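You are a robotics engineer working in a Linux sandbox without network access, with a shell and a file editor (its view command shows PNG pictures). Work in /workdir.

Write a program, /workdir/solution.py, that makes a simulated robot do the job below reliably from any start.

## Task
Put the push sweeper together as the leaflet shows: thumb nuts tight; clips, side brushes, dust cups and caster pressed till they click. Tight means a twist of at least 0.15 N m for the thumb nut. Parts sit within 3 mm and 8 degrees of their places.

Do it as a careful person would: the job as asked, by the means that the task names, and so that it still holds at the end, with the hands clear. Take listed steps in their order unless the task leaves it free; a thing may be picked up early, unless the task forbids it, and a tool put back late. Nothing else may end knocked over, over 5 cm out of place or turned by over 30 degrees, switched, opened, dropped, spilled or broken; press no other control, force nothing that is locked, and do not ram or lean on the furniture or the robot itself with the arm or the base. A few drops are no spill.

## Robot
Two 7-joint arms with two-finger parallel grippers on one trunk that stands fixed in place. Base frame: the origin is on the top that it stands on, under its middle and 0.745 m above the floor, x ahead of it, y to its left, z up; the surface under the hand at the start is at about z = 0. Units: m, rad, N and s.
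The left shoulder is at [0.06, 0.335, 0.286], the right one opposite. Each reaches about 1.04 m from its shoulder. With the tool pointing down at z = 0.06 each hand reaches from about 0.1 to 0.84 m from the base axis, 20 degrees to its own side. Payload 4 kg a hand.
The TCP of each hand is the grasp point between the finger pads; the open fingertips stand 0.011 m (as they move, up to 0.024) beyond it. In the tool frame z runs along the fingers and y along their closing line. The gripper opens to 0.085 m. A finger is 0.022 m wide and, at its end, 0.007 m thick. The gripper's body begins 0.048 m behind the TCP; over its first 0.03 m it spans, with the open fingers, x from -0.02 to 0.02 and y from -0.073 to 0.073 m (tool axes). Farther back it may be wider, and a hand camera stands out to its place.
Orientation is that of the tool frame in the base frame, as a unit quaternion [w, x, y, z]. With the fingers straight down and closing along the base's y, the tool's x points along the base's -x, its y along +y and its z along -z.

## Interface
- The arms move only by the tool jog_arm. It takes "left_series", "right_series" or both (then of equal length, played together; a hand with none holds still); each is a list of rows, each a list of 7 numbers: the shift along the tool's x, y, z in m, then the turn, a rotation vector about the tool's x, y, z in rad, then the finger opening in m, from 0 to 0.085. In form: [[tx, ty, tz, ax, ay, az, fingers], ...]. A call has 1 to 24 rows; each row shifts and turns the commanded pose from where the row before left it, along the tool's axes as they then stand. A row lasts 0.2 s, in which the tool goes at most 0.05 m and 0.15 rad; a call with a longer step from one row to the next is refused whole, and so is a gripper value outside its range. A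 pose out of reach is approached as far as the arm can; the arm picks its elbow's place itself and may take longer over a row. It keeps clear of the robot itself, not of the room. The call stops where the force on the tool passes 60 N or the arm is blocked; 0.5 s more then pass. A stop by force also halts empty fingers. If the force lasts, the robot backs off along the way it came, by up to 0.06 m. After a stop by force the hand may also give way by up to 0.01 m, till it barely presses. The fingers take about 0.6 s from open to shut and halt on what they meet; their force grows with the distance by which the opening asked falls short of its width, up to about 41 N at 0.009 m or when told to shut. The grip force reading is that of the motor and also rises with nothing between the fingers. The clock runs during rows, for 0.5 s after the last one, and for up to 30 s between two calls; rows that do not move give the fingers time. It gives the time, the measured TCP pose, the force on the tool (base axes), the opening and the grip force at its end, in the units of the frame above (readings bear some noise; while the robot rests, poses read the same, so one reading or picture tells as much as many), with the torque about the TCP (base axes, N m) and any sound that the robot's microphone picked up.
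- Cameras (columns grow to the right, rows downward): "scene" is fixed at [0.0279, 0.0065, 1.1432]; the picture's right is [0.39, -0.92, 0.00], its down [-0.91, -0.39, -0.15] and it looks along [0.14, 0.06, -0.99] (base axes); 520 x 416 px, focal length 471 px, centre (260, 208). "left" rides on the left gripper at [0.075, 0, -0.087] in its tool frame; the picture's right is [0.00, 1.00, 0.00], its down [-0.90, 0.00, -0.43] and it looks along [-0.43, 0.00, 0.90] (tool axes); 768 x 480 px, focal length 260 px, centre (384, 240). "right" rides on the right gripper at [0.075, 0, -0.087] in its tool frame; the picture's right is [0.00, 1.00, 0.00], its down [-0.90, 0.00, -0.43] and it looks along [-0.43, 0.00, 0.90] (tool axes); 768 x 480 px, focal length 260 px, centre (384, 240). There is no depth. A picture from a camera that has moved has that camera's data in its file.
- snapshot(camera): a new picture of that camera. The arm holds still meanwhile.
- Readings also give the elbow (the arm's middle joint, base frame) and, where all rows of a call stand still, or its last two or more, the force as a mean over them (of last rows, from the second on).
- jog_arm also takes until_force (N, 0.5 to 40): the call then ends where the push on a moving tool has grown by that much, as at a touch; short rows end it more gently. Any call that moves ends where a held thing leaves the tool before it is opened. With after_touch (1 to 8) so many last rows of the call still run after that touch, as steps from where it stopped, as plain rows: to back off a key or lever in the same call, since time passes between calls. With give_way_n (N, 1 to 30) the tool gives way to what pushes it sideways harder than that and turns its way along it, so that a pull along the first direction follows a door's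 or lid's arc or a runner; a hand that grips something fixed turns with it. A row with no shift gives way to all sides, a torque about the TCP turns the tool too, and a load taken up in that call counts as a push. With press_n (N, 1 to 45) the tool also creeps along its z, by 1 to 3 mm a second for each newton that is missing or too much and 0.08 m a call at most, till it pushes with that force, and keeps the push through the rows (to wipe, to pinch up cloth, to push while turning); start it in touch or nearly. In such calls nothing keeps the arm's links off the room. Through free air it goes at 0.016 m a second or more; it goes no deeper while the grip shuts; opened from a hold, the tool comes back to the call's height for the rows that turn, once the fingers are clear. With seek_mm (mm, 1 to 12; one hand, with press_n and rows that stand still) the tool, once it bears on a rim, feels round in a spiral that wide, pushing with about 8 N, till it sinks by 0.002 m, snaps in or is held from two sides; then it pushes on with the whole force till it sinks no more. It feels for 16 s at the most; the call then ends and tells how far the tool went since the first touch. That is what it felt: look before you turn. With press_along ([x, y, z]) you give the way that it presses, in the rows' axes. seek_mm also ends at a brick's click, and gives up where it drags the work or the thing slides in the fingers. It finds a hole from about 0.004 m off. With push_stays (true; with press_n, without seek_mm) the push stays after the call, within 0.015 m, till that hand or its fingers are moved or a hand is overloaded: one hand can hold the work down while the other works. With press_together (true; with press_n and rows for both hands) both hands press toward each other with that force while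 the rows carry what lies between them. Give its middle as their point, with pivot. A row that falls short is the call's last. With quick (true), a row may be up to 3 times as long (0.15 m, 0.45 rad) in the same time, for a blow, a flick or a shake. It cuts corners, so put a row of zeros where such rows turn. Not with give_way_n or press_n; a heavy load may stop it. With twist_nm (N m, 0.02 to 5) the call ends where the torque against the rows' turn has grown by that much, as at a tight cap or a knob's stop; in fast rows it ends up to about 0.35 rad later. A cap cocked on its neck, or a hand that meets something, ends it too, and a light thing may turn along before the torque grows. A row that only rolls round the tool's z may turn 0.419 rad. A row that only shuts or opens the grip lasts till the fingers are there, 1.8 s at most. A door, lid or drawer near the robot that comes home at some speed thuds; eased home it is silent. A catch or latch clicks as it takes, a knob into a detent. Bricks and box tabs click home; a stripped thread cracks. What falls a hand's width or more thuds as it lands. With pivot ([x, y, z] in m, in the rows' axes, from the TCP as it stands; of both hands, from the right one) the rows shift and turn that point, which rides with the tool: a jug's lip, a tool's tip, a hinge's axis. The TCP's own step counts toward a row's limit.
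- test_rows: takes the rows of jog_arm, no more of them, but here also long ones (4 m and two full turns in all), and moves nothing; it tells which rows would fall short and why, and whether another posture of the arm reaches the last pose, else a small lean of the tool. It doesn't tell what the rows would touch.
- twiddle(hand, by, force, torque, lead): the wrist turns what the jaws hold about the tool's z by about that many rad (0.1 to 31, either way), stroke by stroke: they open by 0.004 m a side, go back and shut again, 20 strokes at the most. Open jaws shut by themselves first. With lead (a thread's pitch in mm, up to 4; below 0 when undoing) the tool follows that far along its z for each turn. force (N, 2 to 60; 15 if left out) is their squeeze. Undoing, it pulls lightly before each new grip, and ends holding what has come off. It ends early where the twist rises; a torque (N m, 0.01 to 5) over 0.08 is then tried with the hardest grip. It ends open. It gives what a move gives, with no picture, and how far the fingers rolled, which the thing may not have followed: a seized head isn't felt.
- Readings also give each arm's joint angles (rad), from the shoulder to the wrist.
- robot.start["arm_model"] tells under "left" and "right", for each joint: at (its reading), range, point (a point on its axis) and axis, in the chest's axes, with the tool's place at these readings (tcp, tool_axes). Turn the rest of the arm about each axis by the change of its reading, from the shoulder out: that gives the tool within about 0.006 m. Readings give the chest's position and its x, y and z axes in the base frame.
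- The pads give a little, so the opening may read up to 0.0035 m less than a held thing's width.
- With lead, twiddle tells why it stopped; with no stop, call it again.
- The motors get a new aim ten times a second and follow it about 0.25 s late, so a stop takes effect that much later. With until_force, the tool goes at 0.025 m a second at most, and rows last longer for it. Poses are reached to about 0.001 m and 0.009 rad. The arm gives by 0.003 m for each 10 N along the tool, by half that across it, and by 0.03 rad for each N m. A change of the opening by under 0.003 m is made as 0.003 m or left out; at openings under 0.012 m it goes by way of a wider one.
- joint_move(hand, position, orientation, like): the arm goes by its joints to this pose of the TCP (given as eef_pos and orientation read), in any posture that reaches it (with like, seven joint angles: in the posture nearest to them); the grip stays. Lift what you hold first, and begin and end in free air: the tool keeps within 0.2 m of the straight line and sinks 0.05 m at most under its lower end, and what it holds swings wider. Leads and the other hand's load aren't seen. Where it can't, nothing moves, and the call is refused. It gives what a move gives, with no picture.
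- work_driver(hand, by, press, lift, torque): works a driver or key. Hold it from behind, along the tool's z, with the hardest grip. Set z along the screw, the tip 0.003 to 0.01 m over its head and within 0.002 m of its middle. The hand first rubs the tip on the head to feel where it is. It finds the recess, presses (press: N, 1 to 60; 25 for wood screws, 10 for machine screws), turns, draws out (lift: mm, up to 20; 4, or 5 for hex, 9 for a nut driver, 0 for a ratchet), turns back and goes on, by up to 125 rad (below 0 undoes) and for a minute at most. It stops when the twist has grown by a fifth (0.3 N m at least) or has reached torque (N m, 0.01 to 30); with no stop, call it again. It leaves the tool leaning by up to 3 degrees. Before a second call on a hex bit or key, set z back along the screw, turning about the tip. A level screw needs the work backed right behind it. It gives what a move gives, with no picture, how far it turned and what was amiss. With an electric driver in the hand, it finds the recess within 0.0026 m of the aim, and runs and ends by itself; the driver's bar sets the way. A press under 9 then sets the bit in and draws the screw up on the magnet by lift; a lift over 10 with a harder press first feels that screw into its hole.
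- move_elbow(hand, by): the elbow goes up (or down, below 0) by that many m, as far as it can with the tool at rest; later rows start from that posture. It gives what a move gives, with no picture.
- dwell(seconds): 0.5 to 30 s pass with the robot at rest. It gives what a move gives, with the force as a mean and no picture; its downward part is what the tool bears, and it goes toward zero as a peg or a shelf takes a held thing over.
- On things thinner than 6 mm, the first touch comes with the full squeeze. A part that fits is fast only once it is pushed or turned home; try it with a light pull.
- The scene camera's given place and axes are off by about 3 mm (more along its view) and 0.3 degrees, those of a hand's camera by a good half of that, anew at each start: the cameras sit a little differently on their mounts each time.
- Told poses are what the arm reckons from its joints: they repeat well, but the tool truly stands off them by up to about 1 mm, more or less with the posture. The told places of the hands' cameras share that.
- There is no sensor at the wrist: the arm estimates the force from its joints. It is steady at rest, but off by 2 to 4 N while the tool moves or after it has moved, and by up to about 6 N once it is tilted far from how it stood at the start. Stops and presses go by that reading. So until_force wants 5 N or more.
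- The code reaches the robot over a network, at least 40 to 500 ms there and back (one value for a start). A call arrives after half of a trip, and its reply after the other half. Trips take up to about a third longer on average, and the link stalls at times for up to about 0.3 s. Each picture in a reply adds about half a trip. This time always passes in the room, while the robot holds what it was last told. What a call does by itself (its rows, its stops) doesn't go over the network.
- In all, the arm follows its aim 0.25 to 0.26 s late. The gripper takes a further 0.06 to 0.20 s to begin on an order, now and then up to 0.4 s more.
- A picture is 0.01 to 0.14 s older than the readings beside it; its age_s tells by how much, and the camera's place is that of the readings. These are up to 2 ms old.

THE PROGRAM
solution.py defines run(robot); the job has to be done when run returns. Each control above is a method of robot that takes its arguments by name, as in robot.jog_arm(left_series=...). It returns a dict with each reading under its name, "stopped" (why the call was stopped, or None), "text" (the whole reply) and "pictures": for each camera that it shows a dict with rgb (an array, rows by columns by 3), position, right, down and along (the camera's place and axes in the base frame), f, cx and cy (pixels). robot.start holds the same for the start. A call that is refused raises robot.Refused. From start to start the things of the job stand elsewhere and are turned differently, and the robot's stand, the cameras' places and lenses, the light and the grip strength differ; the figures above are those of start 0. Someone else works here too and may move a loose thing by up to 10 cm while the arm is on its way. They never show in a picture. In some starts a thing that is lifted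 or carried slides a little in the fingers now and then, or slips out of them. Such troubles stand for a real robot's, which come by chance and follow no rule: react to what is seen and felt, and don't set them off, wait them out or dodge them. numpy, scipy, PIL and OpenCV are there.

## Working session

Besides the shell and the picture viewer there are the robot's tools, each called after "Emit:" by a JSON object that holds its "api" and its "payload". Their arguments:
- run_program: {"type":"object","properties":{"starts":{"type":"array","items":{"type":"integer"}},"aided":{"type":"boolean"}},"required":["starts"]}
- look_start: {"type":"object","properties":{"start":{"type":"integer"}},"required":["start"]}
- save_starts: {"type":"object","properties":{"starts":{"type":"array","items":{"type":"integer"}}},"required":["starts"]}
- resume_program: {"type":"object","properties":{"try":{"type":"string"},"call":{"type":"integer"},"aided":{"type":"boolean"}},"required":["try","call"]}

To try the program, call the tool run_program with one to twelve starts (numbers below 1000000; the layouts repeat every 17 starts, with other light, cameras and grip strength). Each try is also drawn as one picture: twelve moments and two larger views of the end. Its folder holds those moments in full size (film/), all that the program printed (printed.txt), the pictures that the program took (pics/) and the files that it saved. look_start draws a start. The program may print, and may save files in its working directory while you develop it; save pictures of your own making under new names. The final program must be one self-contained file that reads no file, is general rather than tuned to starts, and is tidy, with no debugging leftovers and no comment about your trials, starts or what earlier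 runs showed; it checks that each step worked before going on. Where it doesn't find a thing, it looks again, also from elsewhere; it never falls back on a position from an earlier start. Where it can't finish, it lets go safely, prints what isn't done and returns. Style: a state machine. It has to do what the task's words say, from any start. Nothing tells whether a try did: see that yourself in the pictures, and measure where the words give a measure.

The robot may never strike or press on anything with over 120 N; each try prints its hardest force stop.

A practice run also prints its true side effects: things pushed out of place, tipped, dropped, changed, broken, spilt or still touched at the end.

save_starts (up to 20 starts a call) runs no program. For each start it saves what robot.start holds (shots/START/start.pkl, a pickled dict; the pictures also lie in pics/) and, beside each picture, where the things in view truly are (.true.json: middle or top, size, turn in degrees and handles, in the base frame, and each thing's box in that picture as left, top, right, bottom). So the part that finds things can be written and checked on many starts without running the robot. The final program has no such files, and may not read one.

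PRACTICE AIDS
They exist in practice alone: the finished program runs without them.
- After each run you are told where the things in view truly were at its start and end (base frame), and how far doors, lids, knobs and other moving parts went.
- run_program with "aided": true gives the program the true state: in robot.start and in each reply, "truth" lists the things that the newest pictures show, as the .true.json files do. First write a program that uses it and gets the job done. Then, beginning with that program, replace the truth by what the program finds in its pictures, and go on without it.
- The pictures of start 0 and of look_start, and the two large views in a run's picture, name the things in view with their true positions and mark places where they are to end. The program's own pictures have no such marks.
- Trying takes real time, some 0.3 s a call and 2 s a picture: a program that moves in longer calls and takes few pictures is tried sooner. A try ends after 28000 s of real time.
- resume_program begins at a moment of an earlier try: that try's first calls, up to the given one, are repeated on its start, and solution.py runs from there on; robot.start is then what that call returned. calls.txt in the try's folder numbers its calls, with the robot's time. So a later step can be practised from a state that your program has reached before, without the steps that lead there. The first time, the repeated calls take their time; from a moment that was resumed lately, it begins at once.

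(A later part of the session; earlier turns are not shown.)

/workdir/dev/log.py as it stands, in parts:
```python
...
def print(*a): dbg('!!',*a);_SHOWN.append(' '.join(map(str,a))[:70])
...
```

```bash
cd /workdir && cat src/h_* src/i_*
```

```text
# ---------------------------------------------------------------- moving the arms

class Setback(Exception):
    """A step did not go as planned; the job takes stock and tries again."""


class Slip(Setback):
    """A part has left the fingers."""


class Room:
    """Where it is safe to move. Walls are not seen: they are taken to stand clear of everything that is."""

    WAYS = circle(1, sides=48)

    def __init__(self):
        self.bounds = np.full(len(self.WAYS), -math.inf)
        self.shell = self.leaflet = None
        self.parts, self.stands = [], []
        self.on_table = np.zeros((0, 2))

    @property
    def loose(self):
        return [part for part in self.parts if not part.fitted]

    @property
    def fitted(self):
        """The parts in the shell, whose own frames are given in the shell's."""
        return [part.at(self.shell.frame @ part.frame) for part in self.parts if part.fitted]

    def widen(self, points, radii):
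        reached = np.atleast_2d(points)[:, :2] @ self.WAYS.T + np.reshape(radii, (-1, 1))
        self.bounds = np.maximum(self.bounds, reached.max(0))

    def wall_gap(self, points):
        return (self.bounds - points[..., :2] @ self.WAYS.T).min(-1)

    def fixtures(self):
        return [POLE] + [self.leaflet] * (self.leaflet is not None)

    def lying_about(self):
        """The loose parts that there is good reason to believe in, and their stands."""
        parts = [part for part in self.loose if part.is_sure or part.evidence > 0.2]
        return parts + [part.stand for part in parts if part.stand and part.is_sure] + self.stands

    def clutter(self):
        """The shell as a block, and the parts that lie about."""
        return self.lying_about() + ([Thing(SHELL_BULK, self.shell.frame)] if self.shell else [])

    def obstacles(self, but=None):
        """All that is on the table, in its true shape."""
        return [thing for thing in self.lying_about() if thing is not but] + [self.shell] + self.fitted


class Arm:
    """One arm with its gripper and camera."""

    def __init__(self, robot, side, room):
        self.robot, self.side, self.room = robot, side, room
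        self.chain = Chain(robot.start, side)
        self.reading, self.sounds = robot.start, ""
        self.other = None
        self.mount, self.calibrated = np.eye(4), False
        self.grip = FULL_OPEN
        self.load = None
        self.parked = False
        self.chance = np.random.default_rng(0)

    # ---- readings

    @property
    def tool(self):
        w, x, y, z = self.reading[self.side + "_orientation"]
        return pose(self.reading[self.side + "_eef_pos"], Rotation.from_quat([x, y, z, w]).as_matrix())

    @property
    def posture(self):
        return np.array(self.reading[self.side + "_joint angles"], float)

    @property
    def opening(self):
        return float(np.clip(self.reading[self.side + "_width"], 0, FULL_OPEN))

    @property
    def force(self):
        return np.array(self.reading[self.side + "_wrist_force"], float)

    def call(self, control, **arguments):
        try:
            reply = getattr(self.robot, control)(**arguments)
        except self.robot.Refused as refusal:
            raise Setback(f"{control} was refused: {refusal}") from refusal
        self.reading = self.other.reading = {**self.reading, **reply}
        self.sounds += reply["text"]
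        return reply

    # ---- the body as an obstacle

    def body(self):
        return self.chain.limbs(self.posture) + [Thing(hand_shape(round(self.opening / MM)), self.tool)]

    def blockers(self, posture, tool, opening, with_other=True):
        """What may stand in the way of this hand's camera."""
        own = [Thing(hand_shape(round(opening / MM)), tool), self.chain.limbs(posture)[0], self.chain.column()]
        return own + [self.other.chain.column()] + self.other.body() * with_other + self.room.fixtures()

    def view_of(self, picture):
        return View(picture, self.mount, self.blockers(self.posture, self.tool, self.opening))

    def look(self):
        return self.view_of(self.call("snapshot", camera=self.side)["pictures"][self.side])

    def clearance(self, postures, opening, things, load=None, with_other=True):
        """For each posture: the gap to the walls, to the robot and fixtures, and to the table and these things."""
        centres, radii = self.chain.beads(postures, opening)
        if load is not None:
            tools = self.chain.forward(postures)[1]
            points = apply(load.frame, load.shape.points[::1 + len(load.shape.points) // 60])
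            centres = np.concatenate([centres, points @ tools[:, :3, :3].transpose(0, 2, 1) + tools[:, None, :3, 3]], 1)
            radii = np.r_[radii, np.zeros(len(points))]

        def gap(obstacles, first=0):
            points = centres[:, first:].reshape(-1, 3)
            least = np.min([t.distance(points, 0.09) for t in obstacles] or [np.ones(len(points))], 0)
            return (least.reshape(len(postures), -1) - radii[first:]).min(1)

        upper, hand = slice(0, Chain.UPPER_BEADS), slice(Chain.LIMB_BEADS, None)
        folded = norm(centres[:, upper, None] - centres[:, None, hand]) - radii[upper, None] - radii[hand]
        other = [self.other.chain.column()] + (self.other.bulk() if with_other else [self.other.chain.raised_arm()])
        robot = np.min([folded.min((1, 2)), gap([self.chain.column()], Chain.UPPER_BEADS),
                        gap(other + self.room.fixtures())], 0)
        table = np.minimum((centres[..., 2] - radii).min(1), gap(things, Chain.LIMB_BEADS))
        return (self.room.wall_gap(centres) - radii).min(1), robot, table

    def bulk(self):
        return self.chain.limbs(self.posture) + [Thing(HAND_BULK, self.tool)]

    def margin(self, postures, with_other=True, daring=0.0):
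        """By how much each posture is clear enough to pass through."""
        opening = self.opening if self.load else max(self.opening, self.grip)
        walls, robot, table = self.clearance(postures, opening, self.room.clutter(), self.load, with_other)
        return np.min([walls + 2 * daring, robot - 0.015 + daring, table - 0.012 + 0.5 * daring], 0)

    def strain(self, tools, opening, things):
        """How near each pose comes to the joints' limits and to obstacles; infinite where it can't be taken."""
        postures, slack = self.chain.solve(tools)
        cost, reached = np.full(len(tools), math.inf), slack > 0.05
        if reached.any():
            walls, robot, table = self.clearance(postures[reached], opening, things, with_other=False)
            gaps = np.array([(slack[reached] - 0.05) / 0.25, (walls + 0.012) / 0.05, (robot - 0.006) / 0.03, table / 0.004])
            nearness = np.maximum(1 - gaps, 0) ** 2
            cost[reached] = np.where(gaps.min(0) > 0, np.array([0.3, 1, 1, 1]) @ nearness, math.inf)
        return cost + 0.4 * norm((tools[:, :3, 3] - self.chain.shoulder)[:, :2]) ** 2

    # ---- long moves, by the joints

    def postures_about(self, count, heights, tilts):
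        """Postures with the tool more or less downward, drawn from all round the shoulder."""
        draw = self.chance.uniform
        heading, out = draw(-2.6, 2.6, count), draw(0.15, 0.6, count)
        axes = Rotation.from_euler("ZY", np.c_[draw(-math.pi, math.pi, count), draw(*tilts, count)]).as_matrix() @ DOWN
        tools = np.tile(np.eye(4), (count, 1, 1))
        tools[:, :3, :3] = axes
        tools[:, :3, 3] = self.chain.shoulder + np.c_[out * np.cos(heading), out * np.sin(heading), 0 * out]
        tools[:, 2, 3] = draw(*heights, count)
        postures, slack = self.chain.solve(tools)
        return postures[slack > 0.1], tools[slack > 0.1]

    def route(self, goal, daring):
        """Postures that lead to the goal by straight moves of the joints, or None."""
        ends = np.array([self.posture, goal])
        needed = min(0, self.margin(ends, daring=daring).min() - 0.002)

        def span(a, b):
            return norm((b - a) * (0.5, 0.6, 0.4, 0.5, 0.25, 0.25, 0.12))

        def is_free(a, b):
            return all(self.margin(np.linspace(a, b, 3 + int(span(a, b) / step)), daring=daring).min() >= needed
                       for step in (0.08, 0.012))

        if is_free(*ends):
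            return [goal]
        tools = self.chain.forward(ends)[1]
        raised, slack = self.chain.solve(np.array([shifted(tool, EZ * up) for tool in tools for up in (0.02, 0.06, 0.15)]))
        upright = ends * (1, 0.15, 1, 1, 1, 1, 1)
        stops = np.vstack([upright, upright + upright[:, [2]] * (1, 0, -1, 0, 0, 0, 0), raised[slack > 0],
                           np.repeat(ends, 40, 0) + self.chance.normal(0, 0.25, (80, 7)) * (1, 1, 0, 1, 1, 1, 1),
                           self.postures_about(500, (0.1, 0.5), (-0.4, 0.4))[0]])
        stops = stops[((stops > self.chain.limits[:, 0] + 0.05) & (stops < self.chain.limits[:, 1] - 0.05)).all(1)]
        stops = stops[self.margin(stops, daring=daring) >= needed]
        stops = np.vstack([ends, stops[np.argsort(span(ends[0], stops) + span(stops, goal))[:150]]])
        lengths, known = span(stops[:, None], stops) + 0.1, {(0, 1): False}
        lengths[0, 1] = lengths[1, 0] = 0
        while len(known) < 250:
            before, path = dijkstra(lengths, indices=1, return_predecessors=True)[1], [0]
            if before[0] < 0:
                break
            while path[-1] != 1:
                path.append(before[path[-1]])
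            for a, b in zip(path, path[1:]):
                if (a, b) not in known:
                    known[a, b] = known[b, a] = is_free(stops[a], stops[b])
                    lengths[a, b] = lengths[b, a] = 0.5 * lengths[a, b] * known[a, b]
                if not known[a, b]:
                    break
            else:
                return list(stops[path[1:]])
        return None

    def legs(self, start, end):
        """Splits a move of the joints until the tool keeps near the straight line in each leg."""
        path = self.chain.forward(np.linspace(start, end, 9))[1][:, :3, 3]
        strays = norm(path - np.linspace(path[0], path[-1], 9)).max() > 0.12
        sinks = path[:, 2].min() < min(path[0, 2], path[-1, 2]) - 0.025
        middle = (start + end) / 2
        return self.legs(start, middle) + self.legs(middle, end) if strays or sinks else [end]

    def travel(self, tool):
        """Goes to a far pose of the tool, round whatever is in the way."""
        goal = self.chain.solve(tool[None])[0][0]
        if np.abs(goal - self.posture).max() < 0.01:
            return
        route = self.route(goal, 0) or self.route(goal, 0.006) or self.route(goal, 0.012)
        if route is None:
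            raise Setback(f"the {self.side} arm finds no free way")
        self.parked = False
        legs = [leg for a, b in zip([self.posture] + route, route) for leg in self.legs(a, b)]
        for leg, frame in zip(legs, [*self.chain.forward(np.array(legs))[1][:-1], tool]):
            x, y, z, w = Rotation.from_matrix(frame[:3, :3]).as_quat().tolist()
            reply = self.call("joint_move", hand=self.side, position=frame[:3, 3].tolist(),
                              orientation=[w, x, y, z], like=leg.tolist())
            if reply["stopped"]:
                raise Setback(f"the {self.side} arm was stopped: {reply['stopped']}")

    def park(self, tools=()):
        """Folds the arm up high, out of the way of the other one and of these poses of its tool."""
        postures = self.other.chain.solve(np.reshape(tools, (-1, 4, 4)))[0] if len(tools) else self.other.posture[None]
        if len(tools) > 1:
            postures = np.linspace(postures[0], postures[-1], 7)
        centres, radii = self.other.chain.beads(postures, FULL_OPEN)

        def room_left(posture, tool):
            bulk = self.chain.limbs(posture) + [Thing(HAND_BULK, tool)]
            return min((thing.distance(centres.reshape(-1, 3), 0.2).reshape(len(postures), -1) - radii).min()
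                       for thing in bulk)

        if self.parked and room_left(self.posture, self.tool) > 0.05:
            return
        headings = np.sign(self.chain.shoulder[1]) * np.arange(-165, 166, 15) * DEG
        spots = np.array([flat_pose(*self.chain.shoulder[:2], heading) @ pose((0.23, 0, 0.5), turn(EZ * math.pi) @ DOWN)
                          for heading in headings])
        stands = self.chain.solve(spots)[0]
        merits = [10 * min(margin, 0) + min(room_left(posture, tool), 0.12) - 0.01 * abs(heading - 0.3 * headings[-1] / 3)
                  for margin, posture, tool, heading in zip(self.margin(stands), stands, spots, headings)]
        self.travel(spots[np.argmax(merits)])
        self.parked = True

    # ---- short moves, along straight lines

    def jog(self, rows, **options):
        rows = [[*map(float, row), float(self.grip)] for row in rows]
        self.parked = False
        return self.call("jog_arm", **{self.side + "_series": rows}, **options)

    def slide(self, target, pace=0.03, **options):
        tool = self.tool
        shift, spin = apply(inverse(tool), target[:3, 3]), turn_of(inverse(tool) @ target)
        count = int(np.clip(math.ceil(max(norm(shift) / pace, norm(spin) / 0.1)), 1, 24))
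        return self.jog([np.r_[turn(-spin * k / count) @ shift, spin] / count for k in range(count)], **options)

        self.grip = float(np.clip(opening, 0, FULL_OPEN))
        return self.jog(np.zeros((1, 6)))

    def feel_to(self, target, pace, force=9):
        """Goes to a near pose unless something is in the way; a touch counts only if it comes again at the same spot."""
        for _ in range(5):
            before = self.tool[:3, 3]
            stopped = self.slide(target, pace, until_force=force)["stopped"]
            if norm(self.tool[:3, 3] - target[:3, 3]) < 2 * MM or not stopped:
                return True
            if norm(self.tool[:3, 3] - before) < 1.2 * MM:
                break
        return False


# ---------------------------------------------------------------- choosing an arm and a grasp

CARRY_HEIGHT = 0.074
WIDE_PLAY, CLOSE_PLAY = 5 * MM, 2 * MM
SECOND_TRIP = 1.0
STARTING_STEPS = 12             # the steps of ROUND through which a nut is turned onto its thread in one grip


def rise_of(thing):
    """How far a thing has to be lifted to pass over all the others."""
    return max(CARRY_HEIGHT - thing.corners[:, 2].min(), 0.03)


def backed_off(tools, rise):
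    """The poses from which open fingers come down: straight above, but in the plane of their pads."""
    way = EZ - tools[..., :3, 1] * tools[..., 2:3, 1]
    result = tools.copy()
    result[..., :3, 3] += way * rise / np.maximum(way[..., 2:], 0.5)
    return result


def poise(tools, openings, weight):
    """The cost of the tool's lean, for rows of poses with one opening each; infinite where it meets the table."""
    lean, slant = np.arccos(np.clip(-tools[..., 2, 2], -1, 1)), np.abs(tools[..., 2, 1])
    cost = np.where((lean < 72 * DEG) & (slant < 0.6), weight * lean ** 2 + 5 * slant ** 2, math.inf)
    for opening in np.unique(openings):
        beads, chosen = hand_beads(round(opening / MM)), np.isfinite(cost) & (openings == opening)[:, None]
        heights = (tools[chosen][:, 2, :3] @ beads[:, :3].T + tools[chosen][:, 2, 3:] - beads[:, 3]).min(1)
        cost[chosen] += np.where(heights > 0.7 * MM, np.maximum(1 - heights / (3 * MM), 0), math.inf)
    return cost


@lru_cache(maxsize=None)
def landings(kind):
    """The ways to set a part down: its frames when it is let go, those in which it then rests, and their costs."""
    ways = (EX,) if kind.spins is ROUND else (EX, -EX, EY, -EY)
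    choices = [(rest, rest, 3.0 + order if order else 0.0) for order, rest in enumerate(kind.rests)]
    choices += [(spun(way * angle * DEG) @ kind.rests[0], kind.rests[0], 1.5 * angle / max(kind.rights_itself, 30))
                for angle in range(10, kind.rights_itself + 1, 10) for way in ways]
    frames, rests, costs = zip(*((frame @ spin, rest @ spin, cost) for frame, rest, cost in choices for spin in kind.spins))
    frames = [shifted(frame, -EZ * apply(frame, kind.shape.corners)[:, 2].min()) for frame in frames]
    return np.array(frames), np.array(rests), np.array(costs)


@dataclass(eq=False)
class Plan:
    """One trip of one part."""
    arm: Arm
    part: Part
    grasp: np.ndarray           # the tool in the part's frame
    width: float
    goal: np.ndarray            # the part's frame at the end, in the shell's frame if it goes to a place
    cost: float
    place: np.ndarray = None
    play: float = WIDE_PLAY     # between the part and each open finger, where it is taken


def cheapest(plans):
    return min((plan for plan in plans if plan and math.isfinite(plan.cost)), key=lambda plan: plan.cost, default=None)


class Planner:
    """Finds the easiest way to bring a part to a place, by way of a spot on the table where that helps."""

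    def __init__(self, room, arms):
        self.room, self.arms = room, arms
        self.failures = []

    def shun(self, arm, tool):
        """Makes poses like this one dearer from now on."""
        self.failures.append((arm, tool))

    def costs(self, arm, tools, openings, rise, things, weight):
        """The cost of coming down to each pose; the rows of poses have one opening each."""
        cost = poise(tools, openings, weight)
        for tool in [tool for failed, tool in self.failures if failed is arm]:
            near = norm(tools[..., :3, 3] - tool[:3, 3]) < 0.04
            cost += near * (0.3 + 1.5 * (np.sum(tools[..., :3, :3] * tool[:3, :3], (-2, -1)) > 2.6))
        for (height, share), opening in itertools.product(((0, 1), (0.012, 0), (rise, 1)), np.unique(openings)):
            usable = np.isfinite(cost) & (openings == opening)[:, None]
            strain = arm.strain(backed_off(tools[usable], height), opening, things)
            cost[usable] += strain if share else np.where(np.isfinite(strain), 0, math.inf)
        return cost

    def taking(self, arm, part, grasps, play, others):
        """The cost of each grasp (row) in each of its turns (column) on a part that lies so."""
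        tools = part.frame @ part.kind.spins @ grasps.frames[:, None]
        return self.costs(arm, tools, grasps.widths + 2 * play, rise_of(part), others + [part], 1.5)

    def placing(self, arm, kind, grasps, place, others):
        """The same for a part in its place."""
        there = Thing(kind.shape, self.room.shell.frame @ place)
        tools = there.frame @ kind.spins @ grasps.frames[:, None]
        cost = self.costs(arm, tools, grasps.widths + 2 * CLOSE_PLAY, rise_of(there), others, 6)
        return np.mean([np.roll(cost, steps, 1) for steps in range(1 + STARTING_STEPS * (kind is NUT))], 0)

    def pressing(self, arm, part):
        """The pose in which shut fingers bear on the top of a part, or None."""
        grasps = from_above(0, part.shape.high[2] / MM)
        tools = (part.frame @ ROUND @ grasps.frames[:, None]).reshape(1, -1, 4, 4)
        cost = self.costs(arm, tools, np.zeros(1), 0.04, self.room.obstacles(), 10)[0]
        cost += 0.1 * (3 - np.sum(tools[0, :, :3, :3] * arm.tool[:3, :3], (1, 2)))
        return tools[0, cost.argmin()] if np.isfinite(cost).any() else None

    def best(self, parts, places, may_stage=True):
        """The next trip toward putting one of the parts into one of the places, or None."""
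        kind = parts[0].kind
        placings = [(arm, place, self.placing(arm, kind, kind.grasps, place, self.room.obstacles()))
                    for arm in self.arms for place in places]
        least = min(placing.min() for _, _, placing in placings)
        for play, grasps in itertools.product((WIDE_PLAY, CLOSE_PLAY), (kind.grasps, kind.pinches)):
            plan = cheapest(self.direct(part, placings, play, self.room.obstacles(part)) for part in parts if part.is_upright)
            if plan and (plan.cost < least + SECOND_TRIP + 0.8 or not may_stage):
                return plan
            staged = [self.staging(arm, part, grasps, play, placings) for part in parts for arm in self.arms
                      if part.is_upright or grasps is kind.pinches]
            plan = cheapest([plan] + staged)
            if plan:
                return plan
        return None

    def direct(self, part, placings, play, others):
        """The best trip from where a part stands straight to a place."""
        kind, plans = part.kind, []
        takings = {arm: self.taking(arm, part, kind.grasps, play, others) for arm in self.arms}
        for arm, place, placing in placings:
            costs = takings[arm].min(1) + placing.min(1)
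            row = costs.argmin()
            first, last = kind.spins[takings[arm][row].argmin()], kind.spins[placing[row].argmin()]
            plans.append(Plan(arm, part, first @ kind.grasps.frames[row], kind.grasps.widths[row],
                              place @ last @ inverse(first), costs[row], place, play))
        return cheapest(plans)

    def staging(self, arm, part, grasps, play, placings):
        """The best trip of this arm that leaves the part lying better than it does."""
        taking = self.taking(arm, part, grasps, play, self.room.obstacles(part))
        rows = np.flatnonzero(np.isfinite(taking.min(1)))
        holds = Grasps(part.kind.spins[taking.argmin(1)] @ grasps.frames, grasps.widths)[rows]
        plan = self.setting_down(arm, part, holds, taking.min(1)[rows], placings) if len(rows) else None
        return plan and replace(plan, play=play)

    def setting_down(self, arm, part, holds, so_far, placings=()):
        """The best of these holds, with a spot and a way to put the part on the table."""
        frames, rests, extra = landings(part.kind)
        others, spots = self.room.obstacles(part), self.free_spots(part)
        openings = holds.widths + 2 * WIDE_PLAY
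        rough = so_far[:, None] + extra + poise(frames @ holds.frames[:, None], openings, 1.5)
        rows, columns = np.unravel_index(np.argsort(rough, None), rough.shape)
        firsts = np.sort(np.unique(rows * 100 + np.round(extra[columns] * 10), return_index=True)[1])[:12]
        rows, columns = rows[firsts], columns[firsts]
        goals = spots @ frames[columns, None]
        costs = self.costs(arm, goals @ holds.frames[rows, None], openings[rows], CARRY_HEIGHT, others, 1.5)
        costs += (so_far[rows] + extra[columns] + SECOND_TRIP)[:, None]
        plans = []
        for spot in np.argsort(costs.min(0))[::1 if part.kind.spins is not ROUND else 3][:16]:
            k = costs[:, spot].argmin()
            if not costs[k, spot] + 1 < min([plan.cost for plan in plans], default=math.inf):
                break
            staged = Part(part.shape, spots[spot] @ rests[columns[k]], part.kind)
            onward = self.direct(staged, placings, WIDE_PLAY, others) if placings and staged.is_upright else None
            plans.append(Plan(arm, part, holds.frames[rows[k]], holds.widths[rows[k]], goals[k, spot],
                              costs[k, spot] + (min(onward.cost, 4) if onward else 4 * bool(placings))))
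        return cheapest(plans)

    def free_spots(self, part):
        """Frames, turned every way, on free spots of the table that both arms reach well."""
        room, cells = self.room, table_grid(0.02)[0]
        hull = ConvexHull(room.on_table).equations
        cells = cells[(cells[:, :2] @ hull[:, :2].T + hull[:, 2]).max(1) < -0.5 * part.shape.radius]
        things = [t for t in room.clutter() + room.fixtures() if t is not part] + [a.chain.column() for a in self.arms]
        gaps = np.min([t.distance(cells + EZ * 0.002, 0.2) for t in things], 0) - part.shape.radius
        reaches = np.abs([norm((cells - arm.chain.shoulder)[:, :2]) - 0.43 for arm in self.arms])
        costs = reaches.max(0) + 0.5 * reaches.min(0) + 4 * np.maximum(0.045 - gaps, 0) + 100 * (gaps < 0.012)
        spots = []
        while not spots or len(spots) < 7 * 12 and costs.min() < 100:
            cell = cells[costs.argmin()]
            costs[norm(cells - cell) < 0.09] = math.inf
            spots += [flat_pose(*cell[:2], yaw) for yaw in np.arange(0, 360, 30) * DEG]
        return np.array(spots)

    def onward(self, plan, places):
        """A new goal for the part in the fingers: one of the places if that can be, else the table."""
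        arm, kind = plan.arm, plan.part.kind
        hold, plans = Grasps(inverse(arm.load.frame)[None], np.array([plan.width])), []
        for place in places:
            costs = self.placing(arm, kind, hold, place, self.room.obstacles())[0]
            plans.append(replace(plan, goal=place @ kind.spins[costs.argmin()], cost=costs.min(), place=place))
        return cheapest(plans) or self.setting_down(arm, plan.part, hold, np.zeros(1))
```

```bash
cd /workdir && cat src/j_* src/k_* dev/log.py dev/lib.py dev/build.py
```

```text
# ---------------------------------------------------------------- keeping track of what is on the table

SEEN_IN_PASSING = leeway((10, 10, 0.7), (0.25, 0.25, 10))


class Scout:
    """Looks round with the hands' cameras and keeps the room's list of things up to date."""

    def __init__(self, room, arms):
        self.room, self.arms = room, arms
        self.cells = table_grid(0.03)[0]
        self.unseen = np.zeros(len(self.cells))

    def stake_out(self, thing, radius=0.105):
        """A thing shows that there is table under it and room about it."""
        self.room.widen(thing.centre if isinstance(thing, Part) else thing.corners, radius)
        self.room.on_table = np.vstack([self.room.on_table, thing.corners[::7, :2]])

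    def track_shell(self, view, others=()):
        """Fits the shell to the view, and tells how well it agrees."""
        shell, others = self.room.shell, self.room.fitted + list(others)
        shell = shell.at(flat_pose(*shell.frame[:2, 3], yaw_of(shell.frame)))
        if view.shows(apply(shell.frame, SHELL.points[::20]), others).mean() < 0.08:
            return 0.0
        frame, agreement = refit(view, shell, leeway((5, 5, 0), (0, 0, 2)), SEEN_IN_PASSING, others=others)
        if agreement < 0.6:
            guess = shell.at(sweep(view, shell, np.arange(-8, 8.1) * DEG, SWEEP_REACH, others))
            wider = refit(view, guess, leeway((5, 5, 0), (0, 0, 2)), SEEN_IN_PASSING, others=others)
            frame, agreement = max((frame, agreement), wider, key=lambda result: result[1])
        if agreement > 0.35:
            self.room.shell = shell.at(frame)
        return agreement

    def notice(self, view):
        """Takes in all that a view shows."""
        room = self.room
        self.track_shell(view)
        finder = Finder(view, [Thing(SHELL_BULK, room.shell.frame)])
        found = [part for part in finder.parts(room.loose) if self.is_likely(part)]
        for old in room.loose:
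            rivals = [new for new in found if norm(new.centre - old.centre) < 0.02]
            if rivals and self.trust(rivals[0]) < 0.8 * self.trust(old):
                found.remove(rivals[0])
            elif rivals or finder.shows_plainly(old):
                room.parts.remove(old)
        room.parts += found
        for part in found:
            if part.score > 0.7 or part.score > 0.5 and not part.kind.is_grey:
                self.stake_out(part)
                if part.kind.perch and abs(part.frame[2, 3] - part.kind.perch) < 2 * MM:
                    room.stands = [stand for stand in room.stands if norm(stand.centre - part.centre) > 0.04]
                    room.stands.append(Thing(part.kind.stand, flat_pose(*part.frame[:2, 3], yaw_of(part.frame))))
        self.unseen[self.covered_by(view)] *= 0.1
        dbg('  notice', [f'{p.kind.name[:5]}{p.score:.2f}' for p in found])

    def is_likely(self, part):
        foot = part.centre[None] * (1, 1, 0) + EZ * MM
        things = self.room.fixtures() + self.room.stands * (not part.kind.perch)
        return all(thing.distance(foot)[0] > 0 for thing in things)

    @staticmethod
    def trust(part):
        return part.score / max(part.seen_from, 0.25)

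    def covered_by(self, viewpoint):
        """The cells of the table that a camera sees well."""
        distances = norm(self.cells - viewpoint.eye)
        seen = (distances < 0.5) & (viewpoint.eye[2] > 0.6 * distances) & (self.unseen > 0)
        seen[seen] = viewpoint.shows(self.cells[seen], grow=0.015)
        return seen

    def doubt(self, around, spread):
        """Marks the table about a point as wanting a look."""
        cells, room = self.cells, self.room
        near = np.min([norm((cells - arm.chain.shoulder)[:, :2]) for arm in self.arms], 0) < 0.75
        free = np.all([thing.distance(cells + EZ * 0.01) > 0.01 for thing in room.fixtures() + [room.shell]], 0)
        before = apply(inverse(room.leaflet.frame), cells)[:, 0] < 0.2
        want = np.exp(-(norm(cells - around) / spread) ** 2) * near * free * before
        self.unseen = np.maximum(self.unseen, want * (want > 0.1))

    def look_round(self, arms):
        """Takes the view that shows most of what has not been seen."""
        choices = []
        for arm in arms:
            postures, tools = arm.postures_about(1500, (0.2, 0.3), (-0.5, 0.5))
            free = arm.margin(postures, with_other=False) > 0
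            for posture, tool in zip(postures[free][:80], tools[free]):
                viewpoint = Viewpoint(tool @ CAMERA, arm.blockers(posture, tool, FULL_OPEN, with_other=False))
                choices.append((self.unseen @ self.covered_by(viewpoint) * (0.6 if arm.parked else 1), arm, tool))
        if not choices:
            raise Setback("there is no room to look round")
        gain, arm, tool = max(choices, key=lambda choice: choice[0])
        arm.other.park([tool])
        arm.grip = FULL_OPEN
        arm.travel(tool)
        if arm.opening < FULL_OPEN - 0.005:
            arm.set_grip(FULL_OPEN)
        self.notice(arm.look())
        return gain

    def calibrate(self, arm):
        """Finds how the camera sits on its hand, by looking at the shell from all sides."""
        room, views = self.room, []
        for height, heading in ((0.16, 0), (0.1, 90), (0.16, 180), (0.1, 270)):
            tools = np.array([room.shell.frame @ flat_pose(x, y, (heading + off) * DEG) @ pose((0.02, 0, height), DOWN)
                              for x, y in ((0, 0), (0, 0.07), (0, -0.07), (0.07, 0), (-0.07, 0))
                              for off in (0, -20, 20, -40, 40)])
            postures, slack = arm.chain.solve(tools)
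            usable = (slack > 0.1) & (arm.margin(postures, with_other=False) > 0)
            if usable.any():
                arm.other.park([tools[usable.argmax()]])
                arm.travel(tools[usable.argmax()])
                views.append(arm.look())
        if len(views) < 2:
            raise Setback(f"the {arm.side} hand can't get over the shell")
        frame, mount = find_shell(views)[0], arm.mount
        for _ in range(2):
            mount, frame, agreement = calibrate(views, Thing(SHELL, frame), mount)
        dbg('calibrated', arm.side, len(views), (mount[:3, 3] / MM).round(2), (turn_of(mount) / MM).round(1), round(agreement, 2))
        if agreement < 0.35:
            raise Setback(f"the {arm.side} camera's views of the shell don't agree")
        arm.mount, arm.calibrated, room.shell = mount, True, Thing(SHELL, frame)
        return views


# ---------------------------------------------------------------- the job

class State(Enum):
    GET_BEARINGS = auto()
    SURVEY = auto()
    CHOOSE = auto()
    SEARCH = auto()
    PICK = auto()
    SET_ASIDE = auto()
    ALIGN = auto()
    INSERT = auto()
    TIGHTEN = auto()
    CHECK = auto()
    RECOVER = auto()
    CLEAR_HANDS = auto()
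    DONE = auto()


LYING = leeway((20, 20, 0.6), (0, 0, 20))


def off(a, b):  # dbg
    d = inverse(b) @ a  # dbg
    return f'{(d[:3, 3] / MM).round(2)} {(turn_of(d) / DEG).round(1)}'  # dbg


class Job:
    """The state machine: each state is the method of the same name, and returns the next state."""

    def __init__(self, robot):
        self.robot, self.room = robot, Room()
        self.arms = left, right = Arm(robot, "left", self.room), Arm(robot, "right", self.room)
        left.other, right.other = right, left
        self.scout, self.planner = Scout(self.room, self.arms), Planner(self.room, self.arms)
        self.open_places = {kind: list(kind.places) for kind in KINDS}
        self.plan, self.staged, self.setbacks, self.searches = None, None, 0, 0

    def run(self):
        state = State.GET_BEARINGS
        while state is not State.DONE:
            dbg(state.name, self.arms[0].reading['time'])
            try:
                state = getattr(self, state.name.lower())()
            except Setback as setback:
                print("setback:", setback)
                self.setbacks += 1
                state = State.RECOVER if self.setbacks < 25 else State.DONE

    def get_bearings(self):
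        room = self.room
        for arm in self.arms:
            centres, radii = arm.chain.beads(arm.posture[None], FULL_OPEN)
            room.widen(centres[0], radii)
            room.widen(arm.chain.shoulder, 0.1)
        room.widen(np.zeros(3), 0.2)
        views = [arm.view_of(self.robot.start["pictures"][arm.side]) for arm in self.arms]
        room.shell = Thing(SHELL, find_shell(views)[0])
        room.leaflet = Thing(LEAFLET, find_leaflet(views, room.shell.frame)[0])
        room.widen(room.leaflet.corners, 0)
        self.scout.stake_out(room.shell)
        for arm in self.arms:
            arm.slide(shifted(arm.tool, EZ * (0.38 - arm.tool[2, 3])))
        return State.SURVEY

    def survey(self):
        self.scout.doubt(self.room.shell.centre, 0.5)
        for arm in self.arms:
            for view in self.scout.calibrate(arm):
                self.scout.notice(view)
            for _ in range(3):
                self.scout.look_round([arm])
        dbg([(p.kind.name, round(p.score, 2)) for p in sorted(self.room.parts, key=lambda p: KINDS.index(p.kind))])
        return State.CHOOSE

    def choose(self):
        kind = next((kind for kind in KINDS if self.open_places[kind]), None)
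        if kind is None:
            return State.CLEAR_HANDS
        places = self.open_places[kind]
        parts = sorted((part for part in self.room.loose if part.kind is kind), key=lambda p: -Scout.trust(p))[:len(places)]
        if not parts:
            return State.SEARCH
        self.plan = self.planner.best(parts, places, self.staged is not kind)
        if self.plan is None:
            self.open_places[kind] = []  # dbg
            raise Setback(f"no grasp on the {kind.name} can be reached")
        dbg('PLAN', kind.name, self.plan.arm.side, round(self.plan.cost, 2), 'staged' if self.plan.place is None else self.plan.place[:3, 3], self.plan.part.centre.round(3), 'tilt', round(math.acos(-self.plan.grasp[2, 2]) / DEG))
        return State.PICK

    def search(self):
        self.searches += 1
        if self.searches > 6:  # dbg
            self.open_places[next(kind for kind in KINDS if self.open_places[kind])] = []  # dbg
            self.searches = 0  # dbg
        if self.scout.look_round(self.arms) < 0.5:
            self.scout.doubt(self.room.shell.centre, 0.5)
        return State.CHOOSE

    def pick(self):
        plan, room = self.plan, self.room
        arm, part, kind = plan.arm, plan.part, plan.part.kind
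        hover = backed_off(part.frame @ plan.grasp, rise_of(part))
        goal = plan.goal if plan.place is None else room.shell.frame @ plan.goal
        arm.other.park([hover, shifted(goal @ plan.grasp, EZ * 0.05)])
        arm.grip = FULL_OPEN
        arm.travel(hover)
        arm.set_grip(FULL_OPEN)
        view = arm.look()
        self.scout.notice(view)
        seen = [p for p in room.loose if p.kind is kind and norm(p.centre - part.centre) < 0.012]
        if not seen:
            self.scout.doubt(part.centre, 0.12)
            return State.CHOOSE
        frame = min((seen[0].frame @ spin for spin in kind.likenesses), key=lambda f: norm(turn_of(f @ inverse(part.frame))))
        dbg('  seen', round(seen[0].score, 2), off(frame, part.frame))
        if norm(turn_of(frame @ inverse(part.frame))) > 20 * DEG:
            return State.CHOOSE
        room.parts.remove(seen[0])
        part = part.at(frame)
        arm.grip = kind.width + 2 * PLAY_ON_TABLE
        arm.slide(backed_off(part.frame @ plan.grasp, 0.03), 0.012)
        part.frame, agreement = refit(arm.look(), part, leeway((3, 3, 0), (0, 0, 3)), LYING)
        dbg('  close', round(agreement, 2), off(part.frame, frame))
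        if agreement < 0.4 * seen[0].score:
            raise Setback(f"the {kind.name} is no longer where it was")
        if not arm.feel_to(part.frame @ plan.grasp, 0.003):
            raise Setback(f"the fingers met something on their way to the {kind.name}")
        dbg('  down', off(arm.tool, part.frame @ plan.grasp), arm.force)
        arm.set_grip(0)
        dbg('  width', arm.opening / MM, arm.reading[arm.side + '_finger_force'], arm.force)
        if not -4.5 * MM < arm.opening - kind.width < 2.5 * MM:
            raise Setback(f"the {kind.name} is not in the fingers")
        held = inverse(arm.tool) @ part.frame
        held[1, 3] -= apply(held, plan.grasp[:3, 3])[1]
        arm.load = part.at(held)
        self.check_load(arm.look(), leeway((0.7, 0.3, 0.7), (1, 1, 3)))
        arm.slide(shifted(arm.tool, EZ * rise_of(part)), 0.012)
        return State.SET_ASIDE if plan.place is None else State.ALIGN

    def check_load(self, view, free=leeway((1.5, 0.2, 1.5), (0.5, 4, 0.5))):
        arm = self.plan.arm
        load = arm.load.at(arm.tool @ arm.load.frame)
        frame, agreement = refit(view, load, 2 * free * (1, 0, 1, 0, 1, 0), free, arm.tool[:3, :3])
        held = inverse(arm.tool) @ frame
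        dbg('  load', round(agreement, 2), ((apply(held, load.shape.centre) - arm.load.centre) / MM).round(2), (turn_of(held @ inverse(arm.load.frame)) / DEG).round(1), round(arm.opening / MM, 1))
        if arm.opening < load.kind.width - 4.5 * MM:
            raise Setback(f"the {load.kind.name} has slipped out")
        arm.load = arm.load.at(held)
        return load.at(frame)

    def set_aside(self):
        plan, arm = self.plan, self.plan.arm
        part = plan.part.at(plan.goal)
        arm.travel(shifted(plan.goal @ inverse(arm.load.frame), EZ * rise_of(part)))
        self.check_load(arm.look())
        target = plan.goal @ inverse(arm.load.frame)
        arm.slide(shifted(target, EZ * 0.006), 0.012)
        reply = arm.slide(shifted(target, EZ * -0.001), 0.001, until_force=5)
        dbg('  set down', reply['stopped'], off(arm.tool, target), arm.force)
        arm.load = None
        arm.set_grip(part.kind.width + 2 * PLAY_ON_TABLE)
        arm.slide(backed_off(target, rise_of(part)), 0.012)
        self.room.parts.append(part)
        self.staged = part.kind
        self.scout.notice(arm.look())
        return State.CHOOSE

    def seat(self, above=0.0):
        """The tool's pose with the held part so far above its place."""
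        return shifted(self.room.shell.frame @ self.plan.goal @ inverse(self.plan.arm.load.frame), EZ * above)

    def align(self):
        arm, kind = self.plan.arm, self.plan.part.kind
        arm.travel(self.seat(rise_of(self.plan.part.at(self.plan.goal))))
        for pace in (0.012, 0.002):
            self.sight()
            arm.slide(self.seat(kind.entry + 4 * MM), pace)
        return State.INSERT

    def gap(self):
        return self.plan.arm.tool[2, 3] - self.seat()[2, 3]

    def report(self, what, reply):  # dbg
        arm = self.plan.arm  # dbg
        extra = [l for l in reply['text'].split('\n') if not l.startswith(('left', 'right', 'chest', 'time'))]  # dbg
        dbg(' ', what, 'at', ((arm.tool[:3, 3] - self.seat()[:3, 3]) @ self.room.shell.frame[:3, :3] / MM).round(2), 'F', arm.force, extra)  # dbg

    def sight(self):
        view, before = self.plan.arm.look(), self.room.shell.frame
        agreement = self.scout.track_shell(view, [self.check_load(view)])
        dbg('  shell', round(agreement, 2), off(self.room.shell.frame, before))

    def probe(self, aim):
        arm, kind = self.plan.arm, self.plan.part.kind
        arm.slide(shifted(self.seat(kind.entry + 2.5 * MM), aim), 0.002)
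        arm.slide(shifted(self.seat(kind.entry - 3 * MM), aim), 0.001)
        missed = arm.tool[:3, 3] - self.seat(kind.entry)[:3, 3]
        dbg('  probe', kind.name, (aim @ arm.tool[:3, :2] / MM).round(2), 'got', (missed * (1, 1, 0) @ arm.tool[:3, :2] / MM).round(2), 'z', round(missed[2] / MM, 2), arm.force)
        return missed

    def insert(self):
        arm, kind = self.plan.arm, self.plan.part.kind
        if kind is not NUT:
            for k in range(10 if len(self.open_places[kind]) == len(kind.places) else 0):  # dbg
                self.probe(np.r_[arm.chance.uniform(-1.3, 1.3, 2), 0] * MM)  # dbg
                self.sight()  # dbg
            spots = arm.chance.normal(0, 1, (2000, 3)) * arm.chance.choice([0.5, 1.2], (2000, 1), p=[0.7, 0.3]) * (MM, MM, 0)
            weights, aim = np.ones(len(spots)), np.zeros(3)
            for _ in range(20):
                missed = self.probe(aim)
                if missed[2] < -1.7 * MM:
                    break
                weights *= np.clip((norm(spots - missed * (1, 1, 0)) / (0.6 * MM)) ** 4, 0.05, 1)
                aim = spots[np.argmax(np.exp(-0.5 * (norm(spots[:300, None] - spots) / (0.5 * MM)) ** 2) @ weights)]
            self.sight()
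        arm.feel_to(self.seat(kind.entry if kind is NUT else 0) @ pose((0, 0, 1 * MM)), 0.0012)
        self.report('down', {'text': ''})
        for force in (15, 25, 35, 45) if kind.clicks else ():
            reply = arm.jog(np.zeros((10, 6)), press_n=force, press_along=(-EZ @ arm.tool[:3, :3]).tolist())
            self.report(f'press {force}', reply)
            if 'heard' in reply['text']:
                break
        self.sight()  # dbg
        return State.TIGHTEN if kind is NUT else State.CHECK

    def tighten(self):
        arm = self.plan.arm
        for _ in range(9):
            reply = arm.call("twiddle", hand=arm.side, by=9, force=30, torque=0.2, lead=1.25)
            self.report('twiddle', reply)
            view = arm.look()
            nut = arm.load.at(arm.tool @ arm.load.frame)
            self.scout.track_shell(view, [nut])
            frame, agreement = refit(view, nut.at(shifted(self.room.shell.frame @ self.plan.goal, EZ * self.gap())), leeway((0, 0, 4), (0, 0, 0)), leeway((0.3, 0.3, 3), (1, 1, 0)))
            dbg('  nut', round(agreement, 2), off(frame, self.room.shell.frame @ self.plan.goal))
            if reply['stopped']:
                break
        return State.CHECK

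    def check(self):
        plan, arm = self.plan, self.plan.arm
        part = arm.load.at(plan.goal)
        part.fitted, arm.load = True, None
        arm.set_grip(part.kind.width + 2 * PLAY_IN_SHELL)
        arm.slide(backed_off(arm.tool, rise_of(part)), 0.008)
        arm.set_grip(FULL_OPEN)
        view, before = arm.look(), self.room.shell.frame
        agreement = self.scout.track_shell(view, [part.at(before @ part.frame)])
        dbg('  shell', round(agreement, 2), off(self.room.shell.frame, before))
        there = part.at(self.room.shell.frame @ part.frame)
        frame, agreement = fit(view, there, leeway((0.5, 0.5, 5), (2, 2, 10)), others=self.room.fitted + [self.room.shell])
        dbg('  placed', round(agreement, 2), off(frame, there.frame))
        self.room.parts.append(part)
        self.open_places[part.kind] = [place for place in self.open_places[part.kind] if place is not plan.place]
        self.staged = None
        return State.CHOOSE

    def recover(self):
        if self.plan:
            arm = self.plan.arm
            self.planner.shun(arm, self.plan.part.frame @ self.plan.grasp)
            if arm.load and self.plan.place is not None:  # dbg
                self.open_places[arm.load.kind] = [p for p in self.open_places[arm.load.kind] if p is not self.plan.place]  # dbg
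            arm.load = None
            if arm.tool[2, 3] < 0.15:
                arm.set_grip(arm.opening + 0.006)
                arm.slide(backed_off(arm.tool, 0.15 - arm.tool[2, 3]), 0.012)
            arm.set_grip(FULL_OPEN)
            self.scout.notice(arm.look())
        return State.CHOOSE

    def clear_hands(self):
        for arm in self.arms:
            arm.park()
        return State.DONE


def run(robot):
    Job(robot).run()
import pickle, time as _time, traceback
LOG={'views':[],'calls':[]}
np.set_printoptions(suppress=True,linewidth=200,precision=3)
import builtins
_F=open('log.txt','w');_SHOWN=[]
def dbg(*a): builtins.print(f'[{len(LOG["calls"])}]',*a,file=_F,flush=True)
def print(*a): dbg('!!',*a);_SHOWN.append(' '.join(map(str,a))[:70])
_call=Arm.call
def _logged_call(self,control,**a):
    t=_time.process_time()
    r=_call(self,control,**a)
    LOG['calls'].append((control,a,{k:v for k,v in r.items() if k not in('pictures',)}))
    return r
Arm.call=_logged_call
_view_of=Arm.view_of
def _logged_view(self,picture):
    room=self.room
    LOG['views'].append(dict(n=len(LOG['calls']),side=self.side,mount=self.mount,reading={k:v for k,v in self.reading.items() if k not in('pictures','arm_model','text')},
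        shell=room.shell and room.shell.frame,leaflet=room.leaflet and room.leaflet.frame,pos=picture['position'],bounds=room.bounds.copy(),on_table=room.on_table,stands=[(next(k.name for k in KINDS if k.stand is t.shape),t.frame) for t in room.stands],
        parts=[(p.kind.name,p.frame,p.fitted,p.score,p.seen_from) for p in room.parts],load=self.load and (self.load.kind.name,self.load.frame)))
    v=_view_of(self,picture); v.n=len(LOG['calls']); return v
Arm.view_of=_logged_view
_run=run
def run(robot):
    LOG['start']={k:v for k,v in robot.start.items() if k!='pictures'}
    try: _run(robot)
    except Exception: dbg(traceback.format_exc());builtins.print(traceback.format_exc()[-500:])
    pickle.dump(LOG,open('log.pkl','wb')); builtins.print(len(_SHOWN),'msgs:',' | '.join(list(dict.fromkeys(_SHOWN))[-4:]),'cpu',round(_time.process_time()))
import sys,json,glob,pickle,time
sys.path.insert(0,'/workdir/dev')
import build as _b
for _p in _b.parts: exec(compile(open(_p).read(),_p,'exec'))
def dbg(*a): print(*a)
np.set_printoptions(precision=3,suppress=True,linewidth=200)
def start_of(s): return pickle.load(open(f'/workdir/shots/{s}/start.pkl','rb'))
def grid(ims,cols):
    h=max(i.shape[0] for i in ims);w=max(i.shape[1] for i in ims);W=np.zeros((h*((len(ims)+cols-1)//cols),w*cols,3),np.uint8)
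    for k,i in enumerate(ims): W[k//cols*h:k//cols*h+i.shape[0],k%cols*w:k%cols*w+i.shape[1]]=i
    return W
def save(ims,cols,name='a'): cv2.imwrite(f'/workdir/v/{name}.png',grid(ims,cols)[...,::-1])
def load_pic(f):
    c=json.load(open(f.replace('.png','.json')));c={k:np.array(v) if isinstance(v,list) else v for k,v in c.items()};c['rgb']=cv2.imread(f)[...,::-1];return c
def tool_of(st,side):
    w,x,y,z=st[side+'_orientation'];return pose(st[side+'_eef_pos'],Rotation.from_quat([x,y,z,w]).as_matrix())
def start_views(st):
    ch={s:Chain(st,s) for s in('left','right')};B=[POLE]
    for s,c in ch.items(): B+=[c.column(),Thing(hand_shape(85),tool_of(st,s))]
    out=[]
    for s,o in (('left','right'),('right','left')):
        v=View(st['pictures'][s],np.eye(4),B+ch[s].limbs(np.array(st[s+'_joint angles']))[:2]+ch[o].limbs(np.array(st[o+'_joint angles'])));out.append(v)
    return out
def canvas(v,scale=1): return cv2.resize(np.clip(v.image*130,0,255).astype(np.uint8),None,fx=scale,fy=scale,interpolation=cv2.INTER_CUBIC)
def dots(im,v,thing,scale=1,col=(255,0,0),others=(),r=8,off=(0,0)):
    o=Outline(v,thing,others)
    if len(o):
        for q in (o.drawn(thing.frame)[0]-off+0.5)*scale-0.5: cv2.circle(im,tuple((q*16).astype(int).tolist()),r,col,-1,cv2.LINE_AA,4)
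def truth(s,name):
    th={}
    for f in glob.glob(f'/workdir/shots/{s}/pics/*.true.json'):
        for t in json.load(open(f))['things']:
            if t['name']==name: th[tuple(t['centre'])]=t
    return list(th.values())
class FakeRobot:
    Refused=RuntimeError
    def __init__(s,start): s.start=start
class Rec:
    def __init__(s,d):
        s.d=glob.glob(f'/workdir/runs/{d}')[0];s.log=pickle.load(open(s.d+'/log.pkl','rb'));s.room=Room();rb=FakeRobot(s.log['start'])
        s.arms={k:Arm(rb,k,s.room) for k in('left','right')};s.arms['left'].other,s.arms['right'].other=s.arms['right'],s.arms['left']
        s.V=s.log['views'];s.files=sorted(glob.glob(s.d+'/pics/*t.png'))
    def set(s,i):
        e=s.V[i];a=s.arms[e['side']];a.reading=a.other.reading=e['reading'];a.mount=e['mount']
        s.room.shell=None if e['shell'] is None else Thing(SHELL,e['shell']);s.room.leaflet=None if e['leaflet'] is None else Thing(LEAFLET,e['leaflet'])
        if 'KINDS' in globals():
            K={k.name:k for k in KINDS};s.room.parts=[Part(K[n].shape,f,K[n],*t) for n,f,*t in e['parts']]
            if 'bounds' in e: s.room.bounds=e['bounds'];s.room.on_table=e['on_table'];s.room.stands=[Thing(K[n].stand,f) for n,f in e['stands']]
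            a.load=e['load'] and Part(K[e['load'][0]].shape,e['load'][1],K[e['load'][0]])
        return a
    def file(s,i):
        e=s.V[i];fs=[f for f in s.files if f.endswith(e['side']+'.png') and np.allclose(json.load(open(f[:-3]+'json'))['position'],e['pos'],atol=1e-5)]
        return min(fs,key=lambda f:abs(int(f.split('/')[-1].split('_')[0])-e['n']))
    def view(s,i,mount=None):
        a=s.set(i)
        if mount is not None: a.mount=mount
        v=a.view_of(load_pic(s.file(i)));v.arm=a;v.n=s.V[i]['n'];return v
    def at(s,n): return [i for i,e in enumerate(s.V) if e['n']==n][0]
TN={'comb':'lint comb','roller':'brush roller','wheel':'sweeper wheel','clip':'axle clip','cover':'gear cover','caster':'ball caster'}
def label(im,v,p,scale=1,off=(0,0),col=(255,255,0)):
    q=(v.project(p.centre)-off)*scale;cv2.putText(im,f'{p.kind.name[:7]} {p.score:.2f}',(int(q[0])-25,int(q[1])-14),0,0.38,col,1,cv2.LINE_AA)

class Sim:
    "kinematic stand-in: joint_move and jog only"
    Refused=RuntimeError
    def __init__(s,start): s.start=start;s.ch={k:Chain(start,k) for k in('left','right')};s.st=dict(start);s.n=0
    def put(s,side,q):
        T=s.ch[side].forward(np.array(q)[None])[1][0];x,y,z,w=Rotation.from_matrix(T[:3,:3]).as_quat()
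        s.st.update({side+'_joint angles':list(q),side+'_eef_pos':T[:3,3],side+'_orientation':[w,x,y,z],'stopped':None,'text':''});s.n+=1;return dict(s.st)
    def joint_move(s,hand,position,orientation,like): return s.put(hand,like)
    def jog_arm(s,**a):
        side='left' if 'left_series' in a else 'right';T=tool_of(s.st,side);q=np.array(s.st[side+'_joint angles'])
        for r in a[side+'_series']:
            T=T@pose(r[:3],turn(r[3:6]))
            for _ in range(5):
                F=s.ch[side].forward(np.vstack([q,q+np.eye(7)*1e-4]))[1];e=lambda A:np.r_[A[:3,3]-F[0,:3,3],turn_of(A@inverse(F[0]))]
                q=q+np.linalg.pinv(np.array([e(f) for f in F[1:]]).T/1e-4)@e(T)
        s.st[side+'_width']=r[6];return s.put(side,q)
import sys,glob,re
parts=sorted(glob.glob('/workdir/src/*.py'))
def source(extra=()):
    s=''.join(open(p).read() for p in parts)
    if not extra: s='\n'.join(l for l in s.split('\n') if not (l.strip().startswith('dbg(') or l.endswith('# dbg')));s=re.sub(r'\n{4,}','\n\n\n',s)
    return s+''.join('\n\n'+open('/workdir/dev/'+e).read() for e in extra)
if __name__=='__main__': open('/workdir/solution.py','w').write(source(sys.argv[1:]))
```

```bash
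cd /workdir && ls runs | tail -30; python - <<'E'
import pickle,glob,collections,re
c=collections.Counter()
for f in glob.glob('runs/01[23]*/log.pkl'):
    L=pickle.load(open(f,'rb'))
    for ctl,a,r in L['calls']:
        if r.get('stopped'): c[(ctl,re.sub(r'[-\d.]+','#',r['stopped']))]+=1
        for l in r['text'].split('\n'):
            if not l.startswith(('left','right','chest','time')): c[('T',ctl,re.sub(r'[-\d.]+','#',l))]+=1
for k,v in c.most_common(): print(v,k)
print(list(r.keys()))
E
grep -h '!!' runs/013*/log.txt | sed 's/\[[0-9]*\]//' | sort | uniq -c | sort -rn | head -20
```

```text
002_start3
003_start0
004_start0
006_start34
007_start2
008_start17
008_start18
008_start20
008_start21
008_start22
008_start23
009_start0
010_start15
010_start2
010_start6
011_start0
012_start0
012_start1
012_start2
012_start3
012_start4
013_start1
013_start2
013_start4
013_start5
013_start7
1785 ('T', 'snapshot', 'taken')
39 ('jog_arm', "stopped in row # (left hand): the force on the tool changed by as much as was asked; the commanded pose now lies on the row's line, as far along as the tool got")
39 ('T', 'jog_arm', "stopped in row # (left hand): the force on the tool changed by as much as was asked; the commanded pose now lies on the row's line, as far along as the tool got")
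36 ('jog_arm', "stopped in row # (right hand): the force on the tool changed by as much as was asked; the commanded pose now lies on the row's line, as far along as the tool got")
36 ('T', 'jog_arm', "stopped in row # (right hand): the force on the tool changed by as much as was asked; the commanded pose now lies on the row's line, as far along as the tool got")
24 ('T', 'twiddle', 'fingers rolled: #')
24 ('T', 'twiddle', 'strokes: #')
13 ('T', 'jog_arm', 'the right tool went since the first touch: [#, #, #]')
12 ('T', 'jog_arm', 'heard: snap')
8 ('T', 'jog_arm', 'the left tool went since the first touch: [#, #, #]')
6 ('jog_arm', 'stopped in row # (right hand): it sank and bears again, or is held from two sides; the commanded pose is now the measured one')
6 ('T', 'jog_arm', 'stopped in row # (right hand): it sank and bears again, or is held from two sides; the commanded pose is now the measured one')
4 ('twiddle', 'the grip shut on nothing')
4 ('T', 'twiddle', 'stopped: the grip shut on nothing')
4 ('jog_arm', 'stopped in row # (right hand): the held thing left the tool; the commanded pose is now the measured one')
4 ('T', 'jog_arm', 'stopped in row # (right hand): the held thing left the tool; the commanded pose is now the measured one')
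4 ('jog_arm', 'stopped in row # (left hand): it sank and bears again, or is held from two sides; the commanded pose is now the measured one')
4 ('T', 'jog_arm', 'stopped in row # (left hand): it sank and bears again, or is held from two sides; the commanded pose is now the measured one')
3 ('twiddle', 'the twist at the wrist rose to the torque asked for')
3 ('T', 'twiddle', 'stopped: the twist at the wrist rose to the torque asked for')
2 ('jog_arm', 'stopped in row # (left hand): the held thing left the tool; the commanded pose is now the measured one')
2 ('T', 'jog_arm', 'stopped in row # (left hand): the held thing left the tool; the commanded pose is now the measured one')
1 ('twiddle', 'the jaws are shut, and hold nothing')
1 ('T', 'twiddle', 'stopped: the jaws are shut, and hold nothing')
1 ('joint_move', 'stopped (right hand): the held thing left the tool; the commanded pose is now the measured one')
1 ('T', 'joint_move', 'stopped (right hand): the held thing left the tool; the commanded pose is now the measured one')
1 ('joint_move', 'stopped (left hand): the held thing left the tool; the commanded pose is now the measured one')
1 ('T', 'joint_move', 'stopped (left hand): the held thing left the tool; the commanded pose is now the measured one')
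['stopped', 'text', 'time', 'left_eef_pos', 'left_orientation', 'left_wrist_force', 'left_moment', 'left_width', 'left_finger_force', 'left_joint angles', 'left_elbow', 'right_eef_pos', 'right_orientation', 'right_wrist_force', 'right_moment', 'right_width', 'right_finger_force', 'right_joint angles', 'right_elbow', 'chest position', 'chest axes']
      5  !! setback: no grasp on the dust cup can be reached
      5  !! setback: no grasp on the caster can be reached
      5  !! setback: joint_move was refused: it found no way there; nothing moved
      3  !! setback: no grasp on the thumb nut can be reached
      3  !! setback: no grasp on the clip can be reached
      2  !! setback: the wheel is not in the fingers
      2  !! setback: the large gear has slipped out
      2  !! setback: no grasp on the cover can be reached
      1  !! setback: the wheel has slipped out
      1  !! setback: the small gear is no longer where it was
      1  !! setback: the side brush has slipped out
      1  !! setback: the left arm was stopped: stopped (left hand): the held thing left the tool; the commanded pose is now the measured one
      1  !! setback: the large gear is no longer where it was
      1  !! setback: the fingers met something on their way to the thumb nut
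      1  !! setback: the dust cup has slipped out
      1  !! setback: the cover has slipped out
      1  !! setback: no grasp on the wheel can be reached
      1  !! setback: no grasp on the side brush can be reached
      1  !! setback: no grasp on the middle gear can be reached
      1  !! setback: no grasp on the large gear can be reached
```

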